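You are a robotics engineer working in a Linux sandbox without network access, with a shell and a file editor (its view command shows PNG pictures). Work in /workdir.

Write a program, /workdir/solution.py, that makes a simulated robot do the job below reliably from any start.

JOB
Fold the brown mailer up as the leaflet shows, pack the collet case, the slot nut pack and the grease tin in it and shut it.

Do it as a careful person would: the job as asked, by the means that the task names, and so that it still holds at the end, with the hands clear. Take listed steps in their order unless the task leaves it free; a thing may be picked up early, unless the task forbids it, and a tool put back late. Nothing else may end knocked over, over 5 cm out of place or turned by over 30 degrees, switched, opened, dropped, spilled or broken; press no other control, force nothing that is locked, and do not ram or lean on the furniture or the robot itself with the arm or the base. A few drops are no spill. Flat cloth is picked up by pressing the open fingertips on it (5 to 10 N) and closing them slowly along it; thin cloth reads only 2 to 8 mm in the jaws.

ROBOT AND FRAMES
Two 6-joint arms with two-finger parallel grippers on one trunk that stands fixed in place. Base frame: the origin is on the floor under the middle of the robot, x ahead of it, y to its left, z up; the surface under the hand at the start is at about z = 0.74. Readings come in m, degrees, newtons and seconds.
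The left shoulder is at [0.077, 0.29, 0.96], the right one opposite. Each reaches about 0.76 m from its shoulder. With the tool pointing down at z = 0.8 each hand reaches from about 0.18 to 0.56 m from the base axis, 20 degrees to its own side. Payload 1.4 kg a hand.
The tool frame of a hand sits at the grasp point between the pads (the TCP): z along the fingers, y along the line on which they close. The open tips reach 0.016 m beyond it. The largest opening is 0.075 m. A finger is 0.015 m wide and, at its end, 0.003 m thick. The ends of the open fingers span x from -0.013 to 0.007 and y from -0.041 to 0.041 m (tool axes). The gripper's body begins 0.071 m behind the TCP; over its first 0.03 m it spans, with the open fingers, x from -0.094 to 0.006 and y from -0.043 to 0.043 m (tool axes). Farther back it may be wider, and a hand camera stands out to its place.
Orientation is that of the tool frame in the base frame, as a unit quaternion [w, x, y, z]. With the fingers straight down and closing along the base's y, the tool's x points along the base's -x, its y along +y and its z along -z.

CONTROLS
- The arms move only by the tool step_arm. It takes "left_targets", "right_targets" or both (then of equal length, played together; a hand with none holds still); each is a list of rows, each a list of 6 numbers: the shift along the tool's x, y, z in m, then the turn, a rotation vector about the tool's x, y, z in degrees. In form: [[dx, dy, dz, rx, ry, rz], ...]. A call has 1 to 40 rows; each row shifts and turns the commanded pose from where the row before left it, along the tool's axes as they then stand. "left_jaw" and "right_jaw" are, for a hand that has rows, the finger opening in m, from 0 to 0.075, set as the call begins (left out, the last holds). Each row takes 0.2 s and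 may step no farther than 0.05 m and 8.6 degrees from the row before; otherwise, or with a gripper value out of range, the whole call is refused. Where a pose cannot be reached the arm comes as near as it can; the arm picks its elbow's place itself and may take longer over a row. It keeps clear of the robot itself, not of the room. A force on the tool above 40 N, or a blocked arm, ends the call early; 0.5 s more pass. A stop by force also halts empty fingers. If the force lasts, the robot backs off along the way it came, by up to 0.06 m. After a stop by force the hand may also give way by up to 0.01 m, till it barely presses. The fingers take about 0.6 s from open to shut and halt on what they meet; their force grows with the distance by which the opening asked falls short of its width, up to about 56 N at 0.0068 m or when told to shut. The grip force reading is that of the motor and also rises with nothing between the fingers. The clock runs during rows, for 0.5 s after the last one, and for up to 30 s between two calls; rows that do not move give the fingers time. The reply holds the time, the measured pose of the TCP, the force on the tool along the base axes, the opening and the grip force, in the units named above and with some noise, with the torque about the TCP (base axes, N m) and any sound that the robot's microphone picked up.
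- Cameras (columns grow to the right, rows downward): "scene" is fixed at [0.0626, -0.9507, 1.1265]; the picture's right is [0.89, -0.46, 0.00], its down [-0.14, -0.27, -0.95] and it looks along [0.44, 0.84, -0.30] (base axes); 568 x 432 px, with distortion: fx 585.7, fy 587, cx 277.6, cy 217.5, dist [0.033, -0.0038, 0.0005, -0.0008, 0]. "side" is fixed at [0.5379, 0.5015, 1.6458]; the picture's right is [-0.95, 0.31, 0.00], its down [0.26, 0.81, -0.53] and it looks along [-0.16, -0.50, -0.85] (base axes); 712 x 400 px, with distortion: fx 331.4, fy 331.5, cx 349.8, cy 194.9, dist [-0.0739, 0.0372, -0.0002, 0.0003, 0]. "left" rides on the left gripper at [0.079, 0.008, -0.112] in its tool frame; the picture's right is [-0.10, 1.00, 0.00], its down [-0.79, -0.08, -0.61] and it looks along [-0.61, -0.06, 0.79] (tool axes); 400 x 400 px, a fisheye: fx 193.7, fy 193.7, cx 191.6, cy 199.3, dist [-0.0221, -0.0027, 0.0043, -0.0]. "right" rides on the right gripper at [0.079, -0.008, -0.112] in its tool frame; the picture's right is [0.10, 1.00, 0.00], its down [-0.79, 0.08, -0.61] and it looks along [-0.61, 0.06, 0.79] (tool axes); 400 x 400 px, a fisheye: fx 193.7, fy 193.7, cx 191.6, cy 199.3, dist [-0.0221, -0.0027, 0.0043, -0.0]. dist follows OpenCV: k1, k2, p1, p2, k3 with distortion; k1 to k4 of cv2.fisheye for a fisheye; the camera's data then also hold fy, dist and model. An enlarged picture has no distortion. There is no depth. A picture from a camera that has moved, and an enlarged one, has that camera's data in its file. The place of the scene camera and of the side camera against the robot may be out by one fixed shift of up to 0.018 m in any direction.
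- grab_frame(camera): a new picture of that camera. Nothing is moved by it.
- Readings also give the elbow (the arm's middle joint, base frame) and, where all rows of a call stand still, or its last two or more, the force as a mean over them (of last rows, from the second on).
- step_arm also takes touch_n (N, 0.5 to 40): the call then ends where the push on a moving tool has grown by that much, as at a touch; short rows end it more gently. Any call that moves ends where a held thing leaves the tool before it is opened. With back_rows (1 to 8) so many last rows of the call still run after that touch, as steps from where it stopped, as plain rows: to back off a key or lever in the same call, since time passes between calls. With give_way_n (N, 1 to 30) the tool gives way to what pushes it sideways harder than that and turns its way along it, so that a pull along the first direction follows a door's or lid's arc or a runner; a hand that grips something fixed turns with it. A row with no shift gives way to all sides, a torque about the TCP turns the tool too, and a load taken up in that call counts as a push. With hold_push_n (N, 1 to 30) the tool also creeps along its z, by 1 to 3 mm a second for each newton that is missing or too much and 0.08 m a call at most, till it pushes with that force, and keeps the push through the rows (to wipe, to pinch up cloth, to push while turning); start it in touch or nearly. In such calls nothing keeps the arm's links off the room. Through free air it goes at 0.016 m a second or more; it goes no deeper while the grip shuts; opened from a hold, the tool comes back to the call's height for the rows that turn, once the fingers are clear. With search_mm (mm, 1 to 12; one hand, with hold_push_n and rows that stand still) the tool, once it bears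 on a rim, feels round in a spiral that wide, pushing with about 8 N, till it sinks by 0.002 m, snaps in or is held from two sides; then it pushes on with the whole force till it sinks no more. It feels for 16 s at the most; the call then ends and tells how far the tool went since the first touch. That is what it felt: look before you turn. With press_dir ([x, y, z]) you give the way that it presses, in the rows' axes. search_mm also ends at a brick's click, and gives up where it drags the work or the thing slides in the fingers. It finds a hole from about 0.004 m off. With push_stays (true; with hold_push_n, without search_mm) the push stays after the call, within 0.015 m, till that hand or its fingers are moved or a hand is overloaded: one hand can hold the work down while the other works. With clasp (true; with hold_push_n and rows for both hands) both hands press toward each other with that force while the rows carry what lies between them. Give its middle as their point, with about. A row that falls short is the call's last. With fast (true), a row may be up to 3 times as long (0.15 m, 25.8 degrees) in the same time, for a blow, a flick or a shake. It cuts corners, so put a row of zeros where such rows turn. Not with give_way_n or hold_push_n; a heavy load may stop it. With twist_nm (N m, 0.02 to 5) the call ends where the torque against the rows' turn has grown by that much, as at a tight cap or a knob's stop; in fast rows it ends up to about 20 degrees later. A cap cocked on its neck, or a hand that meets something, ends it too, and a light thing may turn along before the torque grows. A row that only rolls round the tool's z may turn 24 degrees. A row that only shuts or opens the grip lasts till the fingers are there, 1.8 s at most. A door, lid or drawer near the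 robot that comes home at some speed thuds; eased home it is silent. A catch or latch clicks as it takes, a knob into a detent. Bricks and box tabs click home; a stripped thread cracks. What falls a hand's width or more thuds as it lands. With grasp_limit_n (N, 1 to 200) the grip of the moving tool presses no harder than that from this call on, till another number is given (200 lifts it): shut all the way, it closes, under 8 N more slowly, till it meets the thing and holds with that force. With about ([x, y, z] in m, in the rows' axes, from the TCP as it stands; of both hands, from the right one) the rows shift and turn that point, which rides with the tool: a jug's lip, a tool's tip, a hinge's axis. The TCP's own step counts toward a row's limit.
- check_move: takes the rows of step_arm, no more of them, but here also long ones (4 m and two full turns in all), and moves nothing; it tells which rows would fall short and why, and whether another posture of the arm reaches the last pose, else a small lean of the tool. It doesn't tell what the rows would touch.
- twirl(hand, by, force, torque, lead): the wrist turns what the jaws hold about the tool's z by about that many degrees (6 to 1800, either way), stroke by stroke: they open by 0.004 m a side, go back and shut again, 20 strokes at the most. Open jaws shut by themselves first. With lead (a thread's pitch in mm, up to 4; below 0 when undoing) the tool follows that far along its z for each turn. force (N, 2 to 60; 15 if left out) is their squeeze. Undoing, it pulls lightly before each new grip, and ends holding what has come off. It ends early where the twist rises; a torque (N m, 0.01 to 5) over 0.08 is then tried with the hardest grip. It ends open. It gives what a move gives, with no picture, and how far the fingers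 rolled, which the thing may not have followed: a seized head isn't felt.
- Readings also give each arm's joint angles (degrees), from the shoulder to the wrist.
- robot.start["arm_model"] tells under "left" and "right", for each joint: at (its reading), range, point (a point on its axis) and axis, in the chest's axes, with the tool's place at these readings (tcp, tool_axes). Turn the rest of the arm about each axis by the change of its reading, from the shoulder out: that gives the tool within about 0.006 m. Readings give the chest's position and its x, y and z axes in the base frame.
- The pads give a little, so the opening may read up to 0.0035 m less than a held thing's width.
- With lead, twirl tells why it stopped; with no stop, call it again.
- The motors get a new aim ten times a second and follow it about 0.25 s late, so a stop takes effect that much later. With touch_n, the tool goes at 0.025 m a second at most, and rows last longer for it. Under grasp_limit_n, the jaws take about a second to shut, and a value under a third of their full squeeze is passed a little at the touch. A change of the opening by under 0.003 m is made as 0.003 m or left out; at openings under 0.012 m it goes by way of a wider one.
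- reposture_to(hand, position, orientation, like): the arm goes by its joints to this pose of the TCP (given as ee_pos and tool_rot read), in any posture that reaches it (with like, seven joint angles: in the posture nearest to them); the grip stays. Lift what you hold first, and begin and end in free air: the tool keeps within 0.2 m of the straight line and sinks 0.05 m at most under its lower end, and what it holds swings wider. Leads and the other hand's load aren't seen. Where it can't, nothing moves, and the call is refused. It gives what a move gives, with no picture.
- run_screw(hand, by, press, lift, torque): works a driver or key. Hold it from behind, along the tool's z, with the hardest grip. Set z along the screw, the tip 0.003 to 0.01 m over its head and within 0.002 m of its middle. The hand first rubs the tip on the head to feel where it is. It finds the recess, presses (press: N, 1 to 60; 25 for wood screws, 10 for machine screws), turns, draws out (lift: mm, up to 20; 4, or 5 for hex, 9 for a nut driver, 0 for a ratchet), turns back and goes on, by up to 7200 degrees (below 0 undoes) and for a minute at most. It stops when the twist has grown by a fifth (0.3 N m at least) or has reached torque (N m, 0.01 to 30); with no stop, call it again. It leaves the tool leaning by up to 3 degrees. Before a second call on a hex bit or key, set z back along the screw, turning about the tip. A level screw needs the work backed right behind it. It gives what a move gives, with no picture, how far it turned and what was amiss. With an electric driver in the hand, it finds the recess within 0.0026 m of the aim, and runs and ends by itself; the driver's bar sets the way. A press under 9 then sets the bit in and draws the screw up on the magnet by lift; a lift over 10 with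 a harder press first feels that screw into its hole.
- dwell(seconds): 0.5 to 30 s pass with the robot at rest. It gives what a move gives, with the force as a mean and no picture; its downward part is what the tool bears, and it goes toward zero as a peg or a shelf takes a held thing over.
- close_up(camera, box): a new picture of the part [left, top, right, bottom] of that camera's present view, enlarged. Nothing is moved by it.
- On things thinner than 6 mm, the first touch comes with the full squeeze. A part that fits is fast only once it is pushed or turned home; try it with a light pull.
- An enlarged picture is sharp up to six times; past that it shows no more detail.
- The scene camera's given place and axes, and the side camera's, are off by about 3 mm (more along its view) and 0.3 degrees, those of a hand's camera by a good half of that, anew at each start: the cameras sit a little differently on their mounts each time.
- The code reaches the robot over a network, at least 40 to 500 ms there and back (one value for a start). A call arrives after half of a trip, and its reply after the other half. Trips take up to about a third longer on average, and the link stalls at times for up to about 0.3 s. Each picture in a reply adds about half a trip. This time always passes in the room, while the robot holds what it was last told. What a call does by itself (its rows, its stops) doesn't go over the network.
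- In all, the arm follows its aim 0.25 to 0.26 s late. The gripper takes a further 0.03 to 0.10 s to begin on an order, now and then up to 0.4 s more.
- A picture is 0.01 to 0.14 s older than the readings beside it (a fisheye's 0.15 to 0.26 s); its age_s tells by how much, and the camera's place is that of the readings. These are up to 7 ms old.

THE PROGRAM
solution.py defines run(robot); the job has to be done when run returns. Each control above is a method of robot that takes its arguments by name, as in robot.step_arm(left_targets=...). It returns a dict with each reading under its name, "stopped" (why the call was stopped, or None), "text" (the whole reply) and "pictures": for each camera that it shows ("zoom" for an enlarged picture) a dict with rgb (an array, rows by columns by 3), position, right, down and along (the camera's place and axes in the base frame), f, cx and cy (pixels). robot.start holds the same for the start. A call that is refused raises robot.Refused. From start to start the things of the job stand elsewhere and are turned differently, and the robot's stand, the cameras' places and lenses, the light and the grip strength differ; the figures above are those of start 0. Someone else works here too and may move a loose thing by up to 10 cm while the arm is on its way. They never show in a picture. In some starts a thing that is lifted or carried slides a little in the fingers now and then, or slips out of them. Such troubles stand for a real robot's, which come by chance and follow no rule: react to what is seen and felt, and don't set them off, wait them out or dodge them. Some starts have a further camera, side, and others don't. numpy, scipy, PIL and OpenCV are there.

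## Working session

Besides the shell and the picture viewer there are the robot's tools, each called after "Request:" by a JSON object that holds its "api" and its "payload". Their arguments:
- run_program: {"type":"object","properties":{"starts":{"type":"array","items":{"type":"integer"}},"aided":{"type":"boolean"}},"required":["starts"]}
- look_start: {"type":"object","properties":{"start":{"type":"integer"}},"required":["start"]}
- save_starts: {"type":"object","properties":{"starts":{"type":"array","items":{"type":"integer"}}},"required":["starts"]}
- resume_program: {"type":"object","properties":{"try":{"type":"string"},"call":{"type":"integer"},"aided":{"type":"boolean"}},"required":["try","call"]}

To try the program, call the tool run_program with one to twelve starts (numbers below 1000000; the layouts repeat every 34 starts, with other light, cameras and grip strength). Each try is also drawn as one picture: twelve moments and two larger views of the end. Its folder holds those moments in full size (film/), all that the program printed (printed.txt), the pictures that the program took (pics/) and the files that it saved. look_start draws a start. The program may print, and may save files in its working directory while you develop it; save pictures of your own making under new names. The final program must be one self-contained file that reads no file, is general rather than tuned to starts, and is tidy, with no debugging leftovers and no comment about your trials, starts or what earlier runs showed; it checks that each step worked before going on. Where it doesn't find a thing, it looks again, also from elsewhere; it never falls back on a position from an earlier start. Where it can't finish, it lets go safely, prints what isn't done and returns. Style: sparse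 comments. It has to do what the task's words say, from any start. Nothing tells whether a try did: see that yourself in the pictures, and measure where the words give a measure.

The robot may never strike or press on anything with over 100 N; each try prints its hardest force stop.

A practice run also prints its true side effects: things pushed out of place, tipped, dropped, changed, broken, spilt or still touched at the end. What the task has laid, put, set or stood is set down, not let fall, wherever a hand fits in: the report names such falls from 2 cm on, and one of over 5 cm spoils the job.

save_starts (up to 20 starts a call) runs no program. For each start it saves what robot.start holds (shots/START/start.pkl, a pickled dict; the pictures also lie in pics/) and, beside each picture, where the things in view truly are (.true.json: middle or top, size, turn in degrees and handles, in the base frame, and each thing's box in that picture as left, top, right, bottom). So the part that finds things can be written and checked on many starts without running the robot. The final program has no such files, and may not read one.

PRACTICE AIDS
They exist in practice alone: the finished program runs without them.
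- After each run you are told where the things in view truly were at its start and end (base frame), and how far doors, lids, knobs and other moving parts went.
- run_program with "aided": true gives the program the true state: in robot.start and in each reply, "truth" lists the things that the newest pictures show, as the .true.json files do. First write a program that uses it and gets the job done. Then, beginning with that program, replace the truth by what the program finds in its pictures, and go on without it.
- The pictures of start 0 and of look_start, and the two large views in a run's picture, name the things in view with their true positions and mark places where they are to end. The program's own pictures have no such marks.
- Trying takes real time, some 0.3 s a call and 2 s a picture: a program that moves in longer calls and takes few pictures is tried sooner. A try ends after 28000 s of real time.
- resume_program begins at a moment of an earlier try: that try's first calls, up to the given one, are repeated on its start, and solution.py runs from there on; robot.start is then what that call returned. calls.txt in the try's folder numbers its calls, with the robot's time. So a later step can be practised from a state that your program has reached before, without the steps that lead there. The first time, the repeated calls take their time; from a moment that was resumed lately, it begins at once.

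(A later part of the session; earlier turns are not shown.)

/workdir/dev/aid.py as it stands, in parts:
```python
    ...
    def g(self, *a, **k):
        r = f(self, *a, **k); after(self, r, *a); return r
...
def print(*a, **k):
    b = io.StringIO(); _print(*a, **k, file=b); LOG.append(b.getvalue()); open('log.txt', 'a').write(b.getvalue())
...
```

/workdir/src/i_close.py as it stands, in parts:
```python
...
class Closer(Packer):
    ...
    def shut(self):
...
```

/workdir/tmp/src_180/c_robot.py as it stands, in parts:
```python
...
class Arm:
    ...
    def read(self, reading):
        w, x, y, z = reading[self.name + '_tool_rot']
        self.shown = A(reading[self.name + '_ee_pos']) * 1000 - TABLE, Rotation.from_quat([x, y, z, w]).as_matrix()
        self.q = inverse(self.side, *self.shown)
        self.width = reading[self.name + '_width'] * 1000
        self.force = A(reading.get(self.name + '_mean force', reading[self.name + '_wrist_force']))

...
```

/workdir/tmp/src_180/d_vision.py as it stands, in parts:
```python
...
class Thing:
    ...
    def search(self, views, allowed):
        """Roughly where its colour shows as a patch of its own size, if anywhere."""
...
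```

```bash
cd /workdir
grep -n -A22 "^class Station" src/f_move.py; grep -n -A14 "def choose_stations" src/*.py; python3 - <<'EOF'
import glob,re,numpy as np
out=[]
for f in glob.glob('/workdir/runs/1[5-7][0-9]_*/log.txt'):
    s=open(f).read()
    if 'saved z' not in s or 'saved p' not in s: continue
    t=s.split('pinched at')[0]; m=re.findall(r'seen \[\s*([-\d.]+)\s+([-\d.]+)\s+([-\d.]+)\s*\]',t); g=re.search(r'stations (.*)',s)
    if m and g:
        v=[float(x) for x in re.findall(r'-?\d+\.?\d*',g[1])][-3:]; d=np.array(m[-1],float)-v; out.append((np.hypot(*d[:2]),abs(d[2]),d[0]))
o=np.array(out); print(len(o),o.max(0),o.min(0),np.percentile(o,95,axis=0))
EOF
```

```text
36:class Station:
37-    """Where the mailer may lie for a step: ranges of x and y, and spheres round it (u, v, z, radius) that must clear the room."""
38-
39-    def __init__(self, bench, xs, ys, outposts, wish):
40-        self.bench, self.outposts = bench, A(outposts, float)
41-        self.xs, self.ys = np.maximum(xs, bench.near + 85), np.minimum(ys, bench.left - 250)
42-        places = [A([x, y, -90]) for x in np.linspace(*self.xs, 5) for y in np.linspace(*self.ys, 12)]
43-        self.goal = max(places, key=lambda place: self.room(place) - np.linalg.norm((place[:2] - wish[:2]) * (.3, .06)))
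44-
45-    def room(self, state):
46-        centres = self.outposts[:, :3] @ Rz(state[2]).T + (*state[:2], 0)
47-        return min((self.bench.room(centres) - self.outposts[:, 3]).min(), 22)
48-
49-    def suits(self, state):
50-        x, y, yaw = state[:3]
51-        return (self.xs[0] - 5 < x < self.xs[1] + 9 and self.ys[0] - 18 < y < self.ys[1] + 10 and abs(yaw + 90) < 4.5
52-                and self.room(state) > self.room(self.goal) - 9)
53-
54-
55-class Mover(Job):
56-    def find(self, thing, arm=None):
57-        """Make sure where a thing lies: from where the arm stands, else in the last views, else by looking around."""
58-        def seen(views):
src/f_move.py:305:    def choose_stations(self):
src/f_move.py-306-        """Where the mailer is to lie while its long walls are raised, for its ears and sides, and for packing."""
src/f_move.py-307-        first = Station(self.bench, (376, 388), (20, 75),
src/f_move.py-308-                        ((126, 202, 86, 22), (235, 60, 20, 10), (140, 105, 0, 5), (77, 257, 0, 0)), (384, 35))
src/f_move.py-309-        second = Station(self.bench, (362, 386), (20, 135),
src/f_move.py-310-                         ((274, 85, 58, 22), (335, 22, 42, 22), (356, 35, 179, 52), (374, 15, 171, 52)), first.goal)
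src/f_move.py-311-        third = Station(self.bench, (390, 394), (20, 70),
src/f_move.py-312-                        ((228, 23, 72, 22), (283, 73, 176, 26), (308, 23, 212, 52)), (392, 35))
src/f_move.py-313-        self.stations = first, second, third
src/f_move.py-314-
src/f_move.py-315-    def square_up(self, station):
src/f_move.py-316-        """Slide the mailer, one or both long walls raised, by the ends of its flat sides."""
src/f_move.py-317-        def slide():
src/f_move.py-318-            def room(arm, dip):
src/f_move.py-319-                poses = [self.pad(arm, clasp, state, dip, 12, height) for state in path for height in (0, 45)]
103 [39.20510171  6.1         5.7       ] [  0.14142136   0.         -25.        ] [12.19999253  3.27        3.        ]
```

```bash
cd /workdir; ls; ls tmp; cat src/i_close.py; cat dev/x10.py; cat dev/b.sh
```

```text
__pycache__
dev
pics
runs
shots
solution.py
src
start0
tmp
__pycache__
a.png
all.py
b.png
b.py
c.png
c1.py
c2.py
c3.py
c4.py
cal1.pkl
cal1.py
cal2.py
cal3.py
cal4.py
count
cover.py
d1.py
d2.py
d3.py
d4.py
d5.py
e.py
e1.py
e2.py
e3.py
e4.py
e5.py
e_steps_old.py
ed1.py
ed2.py
final_112.py
final_170.py
final_175.py
fit0.py
fix9.pkl
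g1.py
g2.py
geo.py
j1.py
k.py
l1.py
l2.py
l3.py
l4.py
lay.py
layouts.pkl
left0.png
left1.png
left2.png
o1
o1.txt
o2
p1.py
pk2.py
q1.py
q2.py
reach.py
rect.py
s1.py
s2.py
s_ear.py
s_ear2.py
s_ear3.py
s_ear4.py
s_ear5.py
s_hold.py
s_roll.py
side0.png
side1.png
side2.png
sp.py
src_071
src_074
src_075
src_076
src_085
src_093
src_139
src_151
src_156
src_160
src_161
src_169
src_172
src_175
src_180
t.txt
t1.py
t2.py
t3.py
t634.py
tmid.py
top.py
twing.py
v1.py
v2.py
v3.py
v4.py


# ---------------------------------------------------------------- shutting
# Tuck flap, push on it, draw along it.
FLAP_BEND = ((2, 3, 0), (12, 6.2, .8), (25, 6.5, .8), (40, 6.5, .5), (70, 6.2, 0), (82, 5.7, .6))
# Lid, tuck flap, push on the flap, push on the lid.
FLAP_IN = ((51, 88, 5.7, 3), (52, 106, 6, 5), (53, 122, 6.3, 9), (61, 120, 5.8, 11), (68, 112, 5.6, 11), (72, 105, 5.4, 13))


class Closer(Packer):
    def on_lid(self, arm, lid, push=0., gap=0, draw=0.):
        """Fingertips on the outside of the lid, near its hinge, where they also keep the box from sliding."""
        return self.on_panel(arm, 'lid', {'back': 90, 'lid': lid}, (30, 135, -4 - gap),
                             lean(165, 42, 175), CORNER, A([0, draw, push]), True)

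    def on_flap(self, lid, tuck, push=0., gap=0, draw=0., v=246):
        """The left fingertips on the outside of the tuck flap, as square to it as the wrist allows."""
        R = Rx(np.clip(lid + tuck - 90, -22, 42)) @ lean(180, np.interp(tuck, (0, 50), (36, 24)), 180)
        return self.on_panel(self.left, 'tuck', {'back': 90, 'lid': lid, 'tuck': tuck}, (-35, v, -2.5 - gap + .5 * push),
                             R, CORNER, A([0, draw, push]), True)

    def approach_flap(self, lid, tuck):
        self.rig.swing({self.left: self.at(self.left, (-150, -10, 190), lean(172, 40, 180), CORNER)}, {self.left: 0})
        self.rig.move(self.left, self.on_flap(38, tuck / 2, 0, 22), self.on_flap(lid, tuck), speed=60, rest=0)

    def raise_lid(self):
        """Lift a lid whose flap has stayed outside, with a finger under the flap, and bend the flap anew."""
        rig, (L, R), lid, tuck = self.rig, self.arms, self.angles['lid'], min(self.angles['tuck'], 60)

        def pose(lid, push=0., gap=0, out=0):
            return self.on_panel(L, 'tuck', {'back': 90, 'lid': lid, 'tuck': tuck}, (-40 - out, 243, 6 + gap),
                                 ACROSS, TIP - UP * 9, -push * UP, True)

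        self.travel({L: pose(lid, 0, 6, 90), R: self.shim(R, 60, 30)}, {L: 0, R: 0})
        rig.move(R, self.shim(R, 12, 8), self.shim(R, 12), self.shim(R, 12, 0, 10), speed=30)
        rig.move(L, pose(lid, 0, 6), *(pose(a, 1) for a in np.linspace(lid, min(lid, 64), 2)), speed=60)
        tell(self, 'raised', L)
        rig.move(L, pose(66, 0, 4), pose(66, 0, 8, 100), speed=60)
        tell(self, 'off', L)
        self.approach_flap(50, tuck - 8)
        rig.move(L, *(self.on_flap(51, *stage) for stage in ((60, 2), (76, 4), (100, 5.5, 0, 1), (125, 5.5, 0, 1.5))), speed=35)
        tell(self, 'bent', L, CORNER)
        rig.wait(8)
        rig.move(L, self.on_flap(51, 105, 3), self.on_flap(51, 84, 1.5), speed=35)
        tell(self, 'bent', L, CORNER)
        rig.move(R, self.shim(R, 12), self.shim(R, 14, 4), self.shim(R, 50, 10), speed=40)

    def on_wing(self, arm, lid, wing, draw=0, out=0, aside=0, skew=54):
        way, wing = A([cos(skew), -sin(skew), 0]), max(wing, min(self.angles['wing' + END[arm.side]], 80))
        spot, angles = (-108, 180, -aside) - unit((1, -1, 0)) * out, {'back': self.angles['back'], 'lid': lid, 'wingL': wing}
        pose = self.on_panel(arm, 'wingL', angles, spot, aim(way, A([0, -1, 0])))
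        pose.push += self.axes @ Rx(lid) @ A([0, -.9, -.6]) * draw
        return pose

    def leave_wing(self, arm):
        self.rig.move(arm, self.on_wing(arm, 40, 87), jaw=18, rest=3)
        self.rig.move(arm, self.on_wing(arm, 39, 87, 0, 30, 0, 58), self.on_wing(arm, 25, 80, 0, 45, 50, 62), speed=60)

    def tuck_wings(self):
        """Each hand pinches a wing, turns it in and tips the lid; the right hand keeps hold."""
        rig, (L, R), pose, start = self.rig, self.arms, self.on_wing, self.angles['lid']
        self.travel({arm: pose(arm, start, 0, 0, 60) for arm in self.arms}, {arm: 36 for arm in self.arms})
        self.both(pose, (start, 0), speed=60)
        for arm in self.arms:
            rig.settle(arm)
        self.both(pose, (start, 0), jaws={arm: 0 for arm in self.arms}, rest=4)
        tell(self, 'pinched', L)
        tell(self, 'pinched', R)
        self.both(pose, (min(start, 3), 30), (3, 60), (6, 91, .6), speed=60)
        tell(self, 'over', L)
        for arm in self.arms:
            self.still_pinched(arm)
        self.both(pose, (14, 91, 1), (41, 91, 1), speed=40)
        tell(self, 'tipped', L)
        rig.wait(4)
        rig.lines({R: [pose(R, 41, 90, 2)], L: [pose(L, 40, 88)]}, speed=40)
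        self.leave_wing(L)
        # Tipping the lid draws the box back a little.
        self.centre = self.centre + self.axes[:, 1] * 4.5

    def prop_lid(self):
        """The left hand takes the lid over by its flap, and the right fingers go under a wing."""
        rig, (L, R) = self.rig, self.arms
        self.approach_flap(38, 0)
        rig.lines({R: [self.on_wing(R, 41, 88)], L: [self.on_flap(41, 2, 1.8)]}, speed=25)
        self.leave_wing(R)
        tell(self, 'off', L, CORNER)
        rig.swing({R: self.shim(R, 70, 40)}, {R: 0})
        rig.move(R, self.shim(R, 30, 4), speed=60)
        rig.settle(R)
        rig.move(R, self.shim(R, 0, 3), self.shim(R), self.shim(R, 0, 0, 6), speed=30)
        tell(self, 'shim', R, TIP - UP * 9)

    def flatten_lid(self, wings_out):
        """Press down a lid that has sprung back with its flap bent, so that it stays low."""
        def pose(lid, push=0., gap=0):
            return self.on_flap(lid, 0, push, gap, v=194)

        rig, (L, R), lid = self.rig, self.arms, 38 if wings_out else self.angles['lid']
        if wings_out:
            self.angles.update(wingL=47, wingR=47)
            self.tuck_wings()
        rig.swing({L: self.at(L, (-150, 10, 190), lean(172, 40, 180), CORNER)}, {L: 0})
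        rig.move(L, pose(lid, 0, 25), pose(lid), speed=60, rest=0)
        if wings_out:
            rig.lines({R: [self.on_wing(R, 41, 88)], L: [pose(42, 2.5)]}, speed=25)
            self.leave_wing(R)
        for stage in ((52, 2.5), (70, 4), (88, 8)):
            rig.move(L, pose(*stage), speed=30)
            tell(self, f'flatten {stage}', L, CORNER)
        rig.wait(10)
        rig.move(L, pose(85, 2), pose(50), pose(45, 0, 40), speed=40)
        tell(self, 'flat')

    def bend_flap(self):
        """Bend the flap while the lid rests on the right fingers, then draw these out."""
        rig, (L, R) = self.rig, self.arms
        for tuck, push, draw in FLAP_BEND:
            rig.move(L, self.on_flap(51, tuck, push, 0, draw), speed=35)
        rig.move(R, self.shim(R), self.shim(R, 5, 3), self.shim(R, 50, 10), speed=40)
        tell(self, 'unshim', L, CORNER)

    def press_home(self, share):
        """Hold the flap bent in while the other hand presses the lid down."""
        rig, (L, R) = self.rig, self.arms
        rig.swing({R: self.at(R, (-150, 40, 125), lean(165, 42, 175), CORNER)})
        rig.move(R, self.on_lid(R, 50, 0, 20), self.on_lid(R, 50), speed=60)
        for lid, tuck, push, press in FLAP_IN:
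            rig.lines({L: [self.on_flap(lid, tuck, push * share)], R: [self.on_lid(R, lid, press * share, 0, 1)]}, speed=30)
            tell(self, f'{lid} {tuck}', L, CORNER)
        rig.move(L, self.on_flap(72, 103), self.on_flap(66, 100, 0, 25), self.on_flap(60, 90, 0, 60), speed=40)
        tell(self, 'off', R, CORNER)
        for step in ((80, 13), (90, 16), (90, 26)):
            rig.move(R, self.on_lid(R, *step), speed=15)
            tell(self, f'{step}', R, CORNER)
        rig.wait(8)
        rig.move(R, self.on_lid(R, 90), self.on_lid(R, 90, 0, 50), speed=30)
        tell(self, 'off')

    def shut(self):
        def reached(*angles):
            expected.update(zip(('lid', 'tuck', 'wingL', 'wingR'), angles))

        def step():
            self.square_box()
            lid, tuck = self.angles['lid'], self.angles['tuck']
            if lid > 43:
                reached((55, 15), (tuck, 10), (87, 4), (87, 4))
                self.raise_lid()
            elif tuck > 20:
                # The wings stay between the side walls unless the lid has risen far, or pressing it has not helped.
                sprung.append(lid)
                reached((55, 15), (tuck, 20), (87, 4), (87, 4))
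                return self.flatten_lid(lid < 23 or len(sprung) % 2 == 0)
            else:
                reached((20, 15), (0, 6), (50, 20), (50, 20))
                self.tuck_wings()
                self.prop_lid()
                reached((50, 15), (40, 20), (87, 4), (87, 4))
                self.bend_flap()
            reached((90, 8), (90, 20), (90, 0), (90, 0))
            self.press_home(.75 if lid > 43 else 1)

        expected, sprung = {}, []
        self.attempt('shutting the lid', step, expected, lambda: self.stand(78, 'lid') and self.stand(65, 'tuck'), 6)
        if len(self.locked) < 2:
            raise Trouble('a side wall is no longer locked')
import os
_tell = tell
def run(robot):
    global tell
    n = int(re.findall(r'\d+', os.getcwd())[-1]); armed = [('unshim', '53 122', '68 112', 'bent82', 'lift', '51 88')[n % 6]]
    def tell(job, tag='', *a, **k):
        _tell(job, tag, *a, **k)
        if tag == armed[0]: armed[0] = None; raise Trouble('injected ' + tag)
    def bend(self):
        rig, (L, R) = self.rig, self.arms
        for tuck, push, draw in FLAP_BEND:
            rig.move(L, self.on_flap(51, tuck, push, 0, draw), speed=35)
        tell(self, 'bent82')
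        if armed[0] == 'lift':
            rig.wait(3); rig.move(L, self.on_flap(51, 40), self.on_flap(30, 20, 0, 50), speed=40)
            rig.move(R, self.shim(R), self.shim(R, -4, 25), self.shim(R, -4, 45), self.shim(R, 40, 45), speed=40); tell(self, 'lift')
        rig.move(R, self.shim(R), self.shim(R, 5, 3), self.shim(R, 50, 10), speed=40)
        tell(self, 'unshim', L, CORNER)
    Closer.bend_flap = bend
    play(robot)
#!/bin/bash
cd /workdir; cat src/*.py dev/aid.py "$@" > solution.py; python3 -m py_compile solution.py && echo ok
```

```bash
cd /workdir; diff tmp/src_180/i_close.py src/i_close.py; diff -rq tmp/src_180 src; diff -r tmp/src_175 tmp/src_180; wc -l src/*.py
```

```text
16c16
<     def on_flap(self, lid, tuck, push=0., gap=0, draw=0.):
---
>     def on_flap(self, lid, tuck, push=0., gap=0, draw=0., v=246):
19c19
<         return self.on_panel(self.left, 'tuck', {'back': 90, 'lid': lid, 'tuck': tuck}, (-35, 246, -2.5 - gap + .5 * push),
---
>         return self.on_panel(self.left, 'tuck', {'back': 90, 'lid': lid, 'tuck': tuck}, (-35, v, -2.5 - gap + .5 * push),
48,61c48,57
<     def tuck_wings(self):
<         """Each hand pinches a wing, turns it in and tips the lid, which comes to rest on the right fingers."""
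<         rig, (L, R), back, start = self.rig, self.arms, self.angles['back'], self.angles['lid']
< 
<         def pose(arm, lid, wing, draw=0, out=0, aside=0, skew=54):
<             way, wing = A([cos(skew), -sin(skew), 0]), max(wing, min(self.angles['wing' + END[arm.side]], 80))
<             spot = (-108, 180, -aside) - unit((1, -1, 0)) * out
<             pose = self.on_panel(arm, 'wingL', {'back': back, 'lid': lid, 'wingL': wing}, spot, aim(way, A([0, -1, 0])))
<             pose.push += self.axes @ Rx(lid) @ A([0, -.9, -.6]) * draw
<             return pose
< 
<         def let_go(arm):
<             rig.move(arm, pose(arm, 40, 87), jaw=18, rest=3)
<             rig.move(arm, pose(arm, 39, 87, 0, 30, 0, 58), pose(arm, 25, 80, 0, 45, 50, 62), speed=60)
---
>     def on_wing(self, arm, lid, wing, draw=0, out=0, aside=0, skew=54):
>         way, wing = A([cos(skew), -sin(skew), 0]), max(wing, min(self.angles['wing' + END[arm.side]], 80))
>         spot, angles = (-108, 180, -aside) - unit((1, -1, 0)) * out, {'back': self.angles['back'], 'lid': lid, 'wingL': wing}
>         pose = self.on_panel(arm, 'wingL', angles, spot, aim(way, A([0, -1, 0])))
>         pose.push += self.axes @ Rx(lid) @ A([0, -.9, -.6]) * draw
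>         return pose
> 
>     def leave_wing(self, arm):
>         self.rig.move(arm, self.on_wing(arm, 40, 87), jaw=18, rest=3)
>         self.rig.move(arm, self.on_wing(arm, 39, 87, 0, 30, 0, 58), self.on_wing(arm, 25, 80, 0, 45, 50, 62), speed=60)
62a59,61
>     def tuck_wings(self):
>         """Each hand pinches a wing, turns it in and tips the lid; the right hand keeps hold."""
>         rig, (L, R), pose, start = self.rig, self.arms, self.on_wing, self.angles['lid']
78c77
<         let_go(L)
---
>         self.leave_wing(L)
80a80,83
> 
>     def prop_lid(self):
>         """The left hand takes the lid over by its flap, and the right fingers go under a wing."""
>         rig, (L, R) = self.rig, self.arms
82,83c85,86
<         rig.lines({R: [pose(R, 41, 88)], L: [self.on_flap(41, 2, 1.8)]}, speed=25)
<         let_go(R)
---
>         rig.lines({R: [self.on_wing(R, 41, 88)], L: [self.on_flap(41, 2, 1.8)]}, speed=25)
>         self.leave_wing(R)
90a94,114
>     def flatten_lid(self, wings_out):
>         """Press down a lid that has sprung back with its flap bent, so that it stays low."""
>         def pose(lid, push=0., gap=0):
>             return self.on_flap(lid, 0, push, gap, v=194)
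> 
>         rig, (L, R), lid = self.rig, self.arms, 38 if wings_out else self.angles['lid']
>         if wings_out:
>             self.angles.update(wingL=47, wingR=47)
>             self.tuck_wings()
>         rig.swing({L: self.at(L, (-150, 10, 190), lean(172, 40, 180), CORNER)}, {L: 0})
>         rig.move(L, pose(lid, 0, 25), pose(lid), speed=60, rest=0)
>         if wings_out:
>             rig.lines({R: [self.on_wing(R, 41, 88)], L: [pose(42, 2.5)]}, speed=25)
>             self.leave_wing(R)
>         for stage in ((52, 2.5), (70, 4), (88, 8)):
>             rig.move(L, pose(*stage), speed=30)
>             tell(self, f'flatten {stage}', L, CORNER)
>         rig.wait(10)
>         rig.move(L, pose(85, 2), pose(50), pose(45, 0, 40), speed=40)
>         tell(self, 'flat')
> 
121d144
<             again = self.angles['lid'] > 35
123,124c146,148
<             if again:
<                 reached((55, 15), (self.angles['tuck'], 10), (87, 4), (87, 4))
---
>             lid, tuck = self.angles['lid'], self.angles['tuck']
>             if lid > 43:
>                 reached((55, 15), (tuck, 10), (87, 4), (87, 4))
125a150,154
>             elif tuck > 20:
>                 # The wings stay between the side walls unless the lid has risen far, or pressing it has not helped.
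>                 sprung.append(lid)
>                 reached((55, 15), (tuck, 20), (87, 4), (87, 4))
>                 return self.flatten_lid(lid < 23 or len(sprung) % 2 == 0)
128a158
>                 self.prop_lid()
132c162
<             self.press_home(.75 if again else 1)
---
>             self.press_home(.75 if lid > 43 else 1)
134,135c164,165
<         expected = {}
<         self.attempt('shutting the lid', step, expected, lambda: self.stand(78, 'lid') and self.stand(65, 'tuck'), 4)
---
>         expected, sprung = {}, []
>         self.attempt('shutting the lid', step, expected, lambda: self.stand(78, 'lid') and self.stand(65, 'tuck'), 6)
Files tmp/src_180/i_close.py and src/i_close.py differ
diff -r tmp/src_175/g_fold.py tmp/src_180/g_fold.py
139a140
>         self.shift(R, UP * 45, rest=0)
143d143
<         self.shift(R, UP * 45, rest=0)
diff -r tmp/src_175/i_close.py tmp/src_180/i_close.py
131,132d130
<             reached((60, 20), (50, 20), (87, 4), (87, 4))
<             self.press_home(.75 if again else 1)
133a132
>             self.press_home(.75 if again else 1)
   156 src/a_geom.py
    49 src/b_model.py
   255 src/c_robot.py
   355 src/d_vision.py
   219 src/e_job.py
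   367 src/f_move.py
   463 src/g_fold.py
    66 src/h_pack.py
   167 src/i_close.py
    23 src/j_main.py
  2120 total
```

```bash
cd /workdir; cp tmp/final_175.py solution.py; cp -r src tmp/src_181; cat src/e_job.py; cat src/j_main.py
```

```text
# ---------------------------------------------------------------- the job: where things are, and looking at them
# Poses near the mailer are written for the left hand in the mailer's frame and mirrored for the right.
CORNER = A([6, 0, 16.])
ALONG = A([1, 0, 0.])
MIDDLE = A([0, 45, 0.])
END = {LEFT: 'L', RIGHT: 'R'}
SIGHTS = ((180, 30, -90, 380), (-90, 25, -90, 360), (225, 45, 300, 340), (170, 55, 250, 330), (180, 50, 180, 330),
          (150, 40, 170, 330), (200, 12, 200, 290), (-90, 35, 180, 340), (-20, 20, -90, 280), (200, 25, 320, 300))


def flat(x, y, yaw):
    return np.r_[x, y, yaw, np.zeros(len(CREASES))]


class Job:
    def __init__(self, robot):
        self.rig = Rig(robot)
        self.arms = self.left, self.right = self.rig.arms
        self.views = [View(arm, robot.start['pictures'][arm.name]) for arm in self.arms]
        self.things = [Thing('collet case', 'blue', (64, 42, 20), (52, -3), -10),
                       Thing('slot nut pack', 'white', (56, 38, 22), (-54, -5), 10),
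                       Thing('grease tin', 'red', (44, 44, 19), (-3, -12), 0)]
        self.bench, self.work_area, self.aimed = None, None, None
        self.stations, self.slips, self.locked = (), [], set()

    def locate(self, state):
        self.state, self.centre, self.axes = np.r_[state[:2], wrap(state[2]), state[3:]], A([*state[:2], 0]), Rz(state[2])
        self.angles = dict(zip(CREASES, state[3:]))
        points = rims(state)[0]
        self.raised = points[points[:, 2] > 10]

    def other(self, arm):
        return self.right if arm is self.left else self.left

    def at(self, arm, place, R, at=TIP, push=NO_FORCE):
        axes, hand = self.axes * [arm.side, 1, 1], A([1, arm.side, 1])
        return Pose(self.centre + axes @ place, axes @ R * hand, at * hand, axes @ push)

    def local(self, arm, at=TIP):
        return (arm.point(at * A([1, arm.side, 1])) - self.centre) @ self.axes * [arm.side, 1, 1]

    def on_panel(self, arm, name, angles, place, R, at=TIP, push=NO_FORCE, upright=False):
        """A pose given in the flat frame of a panel; an upright hand does not turn with the panel."""
        turn, shift = panel_frames(angles)[name]
        return self.at(arm, turn @ place + shift, R if upright else turn @ R, at, turn @ push)

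    def shift(self, arm, *steps, **options):
        """Let off any push, then move the hand on by these steps without turning it."""
        p, R = arm.pose(arm.goal)
        places = p + R @ TIP + np.cumsum([(0, 0, 0), *steps], 0) * [arm.side, 1, 1] @ self.axes.T
        if arm.push.any():
            with suppress(Trouble):
                self.rig.move(arm, Pose(places[0], R), rest=0)
        self.rig.move(arm, *(Pose(place, R) for place in places[1:]), **options)

    def both(self, pose, *stages, **options):
        self.rig.lines({arm: [pose(arm, *stage) for stage in stages] for arm in self.arms}, **options)

    def gaps(self, arm, q, jaw=75, floor=-20, things=()):
        """Least distances of the hand from the room, the robot's mounting plate, the floor, raised panels and things."""
        centres, radii = hull(arm.side, q, jaw)
        x, _, z = centres.T
        # The robot keeps its gripper's body well off the plate; its wrist may pass over it.
        plate = np.hypot(np.maximum(x - 150, 0), np.maximum(abs(z - 130) - 35, 0)) + np.r_[11 * [0], -44, 4 * [999]]
        points = np.vstack([self.raised, *(thing.points() for thing in things), UP * 9999])
        loose = np.linalg.norm(centres[:, None] - points, axis=2).min(1)
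        return (A([self.bench.room(centres), plate, z - floor, loose]) - radii).min(1)

    def ease(self, arm, pose, **more):
        """How freely the arm takes a pose: its room in mm, or twice its leeway in degrees if that is less."""
        q = inverse(arm.side, *pose.tool())
        q = q - arm.fix[:6]
        return 2 * leeway(q) if leeway(q) < -5 else min(2 * leeway(q), *self.gaps(arm, q + arm.fix[:6], **more))

    def room(self, arm, pose, jaw=75):
        centres, radii = hull(arm.side, inverse(arm.side, *pose.tool()), jaw)
        return (self.bench.room(centres) - radii).min()

    def rest(self, arm):
        return Pose((300, 330 * arm.side, 205), lean(180, 0, 180))

    def travel(self, goals, jaws=None, rest=1):
        """Swing through free air, by way of higher or nearer poses where the direct way is not free."""
        def lack(arm, *poses):
            joints = [arm.goal + arm.fix[:6], *(inverse(arm.side, *pose.tool()) for pose in poses)]
            gaps = A([self.gaps(arm, q, floor=25) for a, b in zip(joints, joints[1:]) for q in np.linspace(a, b, 11)])
            return max(0, *np.minimum(gaps[[0, -1]].min(0) - 3, 20) - gaps.min(0), *(-leeway(q) - 4 for q in joints[1:-1]))

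        for arm, goal in goals.items():
            p, R = arm.pose(arm.goal)
            up, back = (Pose(p + step, R, np.zeros(3)) for step in (UP * 50, UP * 50 - ALONG * 70))
            over, short = (Pose(goal.place + step, goal.R, goal.at) for step in (UP * 50, UP * 50 - ALONG * 70))
            ways = sorted((first + middle + last for middle in ((), (self.rest(arm),)) for last in ((), (over,), (short,))
                           for first in ((), (up,), (back,))), key=len)
            way = next((way for way in ways if not lack(arm, *way, goal)), None)
            for pose in min(ways, key=lambda way: lack(arm, *way, goal)) if way is None else way:
                self.rig.swing({arm: pose})
        self.rig.swing(goals, jaws, rest)

    def withdraw(self):
        self.travel({arm: self.rest(arm) for arm in self.arms}, {arm: 75 for arm in self.arms})

    def look(self, arm):
        return View(arm, self.rig.call('grab_frame', camera=arm.name)['pictures'][arm.name])

    def sight(self, arm, target, toward, tilt, camera, distance):
        """A pose from which the hand's camera sees the target above its fingers."""
        R = Rz(-90) * [arm.side, 1, 1] @ lean(toward, tilt, camera) * [1, arm.side, 1]
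        return Pose(target, R, arm.mount[0] + A([-.39, 0, .92]) * distance)

    def tour(self, arm):
        """Views of the flat mailer from as many postures of one arm as the room allows."""
        target, views = np.clip(self.centre + self.axes @ MIDDLE, (330, -50, 0), (430, 120, 0)), []
        for sight in SIGHTS:
            steps = (0, 0, 0), (-40, 0, 0), (40, 0, 0), (0, 60, 0), (-40, 60, 0), (-80, 30, 0)
            poses = (self.sight(arm, target + step, *sight) for step in steps)
            pose = next((pose for pose in poses if self.ease(arm, pose, floor=40) > 18 and self.room(arm, pose) > 50), None)
            if pose:
                with suppress(Trouble):
                    self.travel({arm: pose}, rest=2)
                    arm.learn_lag()
                    views.append(self.look(arm))
        self.travel({arm: self.rest(arm)})
        return views

    def look_from_both_sides(self, nearer=0):
        middle, poses = np.clip(self.centre + self.axes @ MIDDLE, (370, -60, 0), (450, 140, 0)), {}
        for arm in self.arms:
            R = askew(90 * arm.side, 30, 180, 8)
            choice = [Pose(middle + (x - nearer, arm.side * 205, 190), R) for x in (25, 0, -25, -50, -75, -100)]
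            poses[arm] = max(choice, key=lambda pose: min(self.ease(arm, pose), 20))
        self.travel(poses, {arm: 75 for arm in poses}, rest=2)
        return [self.look(arm) for arm in poses]

    def survey(self):
        """Find the bench and the mailer, and calibrate both arms on the flat mailer."""
        try:
            self.bench = Bench(self.views)
        except Trouble:
            self.rig.swing({arm: self.rest(arm) for arm in self.arms}, rest=2)
            self.views += [self.look(arm) for arm in self.arms]
            self.bench = Bench(self.views)
        for tries_left in (2, 1, 0):
            self.locate(find_flat_mailer(self.views))
            self.withdraw()
            self.views += self.tour(self.left) + self.tour(self.right) + self.look_from_both_sides()
            state = self.state.copy()
            good = calibrate(self.views, state)
            tell(self, f'good {[int(view in good) for view in self.views]}')
            # The last look of the left hand agrees only if the mailer has lain still all along.
            if min(sum(view.arm is arm for view in good) for arm in self.arms) > 3 and (self.views[-2] in good or not tries_left):
                self.locate(state)
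                self.bench = Bench(self.views)
                return
            for arm in self.arms:
                arm.fix = np.zeros(18)
            self.views = self.look_from_both_sides(40)
        raise Trouble('the flat mailer is not seen well enough to calibrate the arms')

    def inspect(self, changed=None):
        """Look from both sides and fit the mailer; `changed` gives the expected angle and its spread for creases just worked."""
        before, guess, spread = self.state, self.state.copy(), np.r_[8, 8, 4, np.full(len(CREASES), 2.)]
        for name, (angle, doubt) in (changed or {}).items():
            guess[3 + CREASES.index(name)], spread[3 + CREASES.index(name)] = angle, doubt
        self.locate(guess)
        for nearer in (0, 50, 25):
            try:
                self.views = self.look_from_both_sides(nearer)
            except Trouble as trouble:
                print(f'looking at the mailer: {trouble}')
                self.back_off()
                continue
            for start, doubt in self.hunches(guess, spread):
                state, wrong = fit_mailer(self.views, start, doubt, np.r_[start[:3], before[3:]])
                tell(self, f'fit {wrong:.3f}') if wrong > .008 else 0
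                if wrong < .015:
                    return self.locate(state)
        self.locate(before)
        raise Trouble('the mailer does not look as it should')

    def hunches(self, guess, spread):
        """Where to start fitting the mailer, and how freely: as expected first, then ever farther afield."""
        yield guess, spread
        if abs(guess[3:]).max() < 30:
            yield np.r_[find_flat_mailer(self.views)[:3], guess[3:]], np.maximum(spread, 4)
        yield guess, np.r_[48, 48, 24, spread[3:]]
        yield guess, np.r_[24, 24, 12, np.where(spread[3:] > 0, np.maximum(2 * spread[3:], 12), 0)]

    def back_off(self):
        """Let go and draw both hands out of the work."""
        for arm in sorted(self.arms, key=lambda arm: np.linalg.norm(arm.push)):
            arm.goal, arm.push = arm.q, NO_FORCE
            if arm.point()[2] < 170 or self.gaps(arm, arm.q).min() < 10:
                with suppress(Trouble):
                    self.rig.send({arm: [arm.row(arm.q)] * 4}, {arm: arm.width + 16})
                place, R = arm.point(), arm.pose()[1]
                back, out = -45 * R[:, 2], A([0, 50 * arm.side, 0])
                ways = [[Pose(place + step, R), Pose(place + step + UP * 60, R)]
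                        for step in (back, back / 2 + UP * 20, out + UP * 20, out + 30 * ALONG)]
                best = max(ways, key=lambda way: min(self.ease(arm, way[1]), self.ease(arm, way[0]) + 20, 15))
                with suppress(Trouble):
                    self.rig.move(arm, *best, speed=60)
            arm.adrift = True

    def attempt(self, what, step, expected, done, tries=3, needed=True):
        """Do a step and look at the mailer, again if need be, until the step's result shows."""
        for _ in range(tries):
            if done():
                return
            try:
                step()
            except Trouble as trouble:
                print(f'{what}: {trouble}')
                self.back_off()
            self.inspect(expected)
        if needed and not done():
            raise Trouble(f'{what} failed')


def run(robot):
    job = Closer(robot)
    steps = {'finding the mailer': job.survey,
             'bringing it into place': job.arrange,
             'raising the front wall': job.fold_front,
             'raising the back wall': job.fold_back,
             'folding the ears in': job.fold_ears,
             'rolling the side walls in': job.fold_sides,
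             'packing the things': job.pack,
             'shutting the lid': job.shut}
    try:
        for what, step in list(steps.items()):
            step()
            del steps[what]
        print('The mailer is folded, packed and shut.')
    except Exception as trouble:
        print(f'Stopped: {trouble}. Not done: {", ".join(steps)}.')
    if job.bench:
        for leave in (job.back_off, job.withdraw):
            with suppress(Trouble):
                leave()
```

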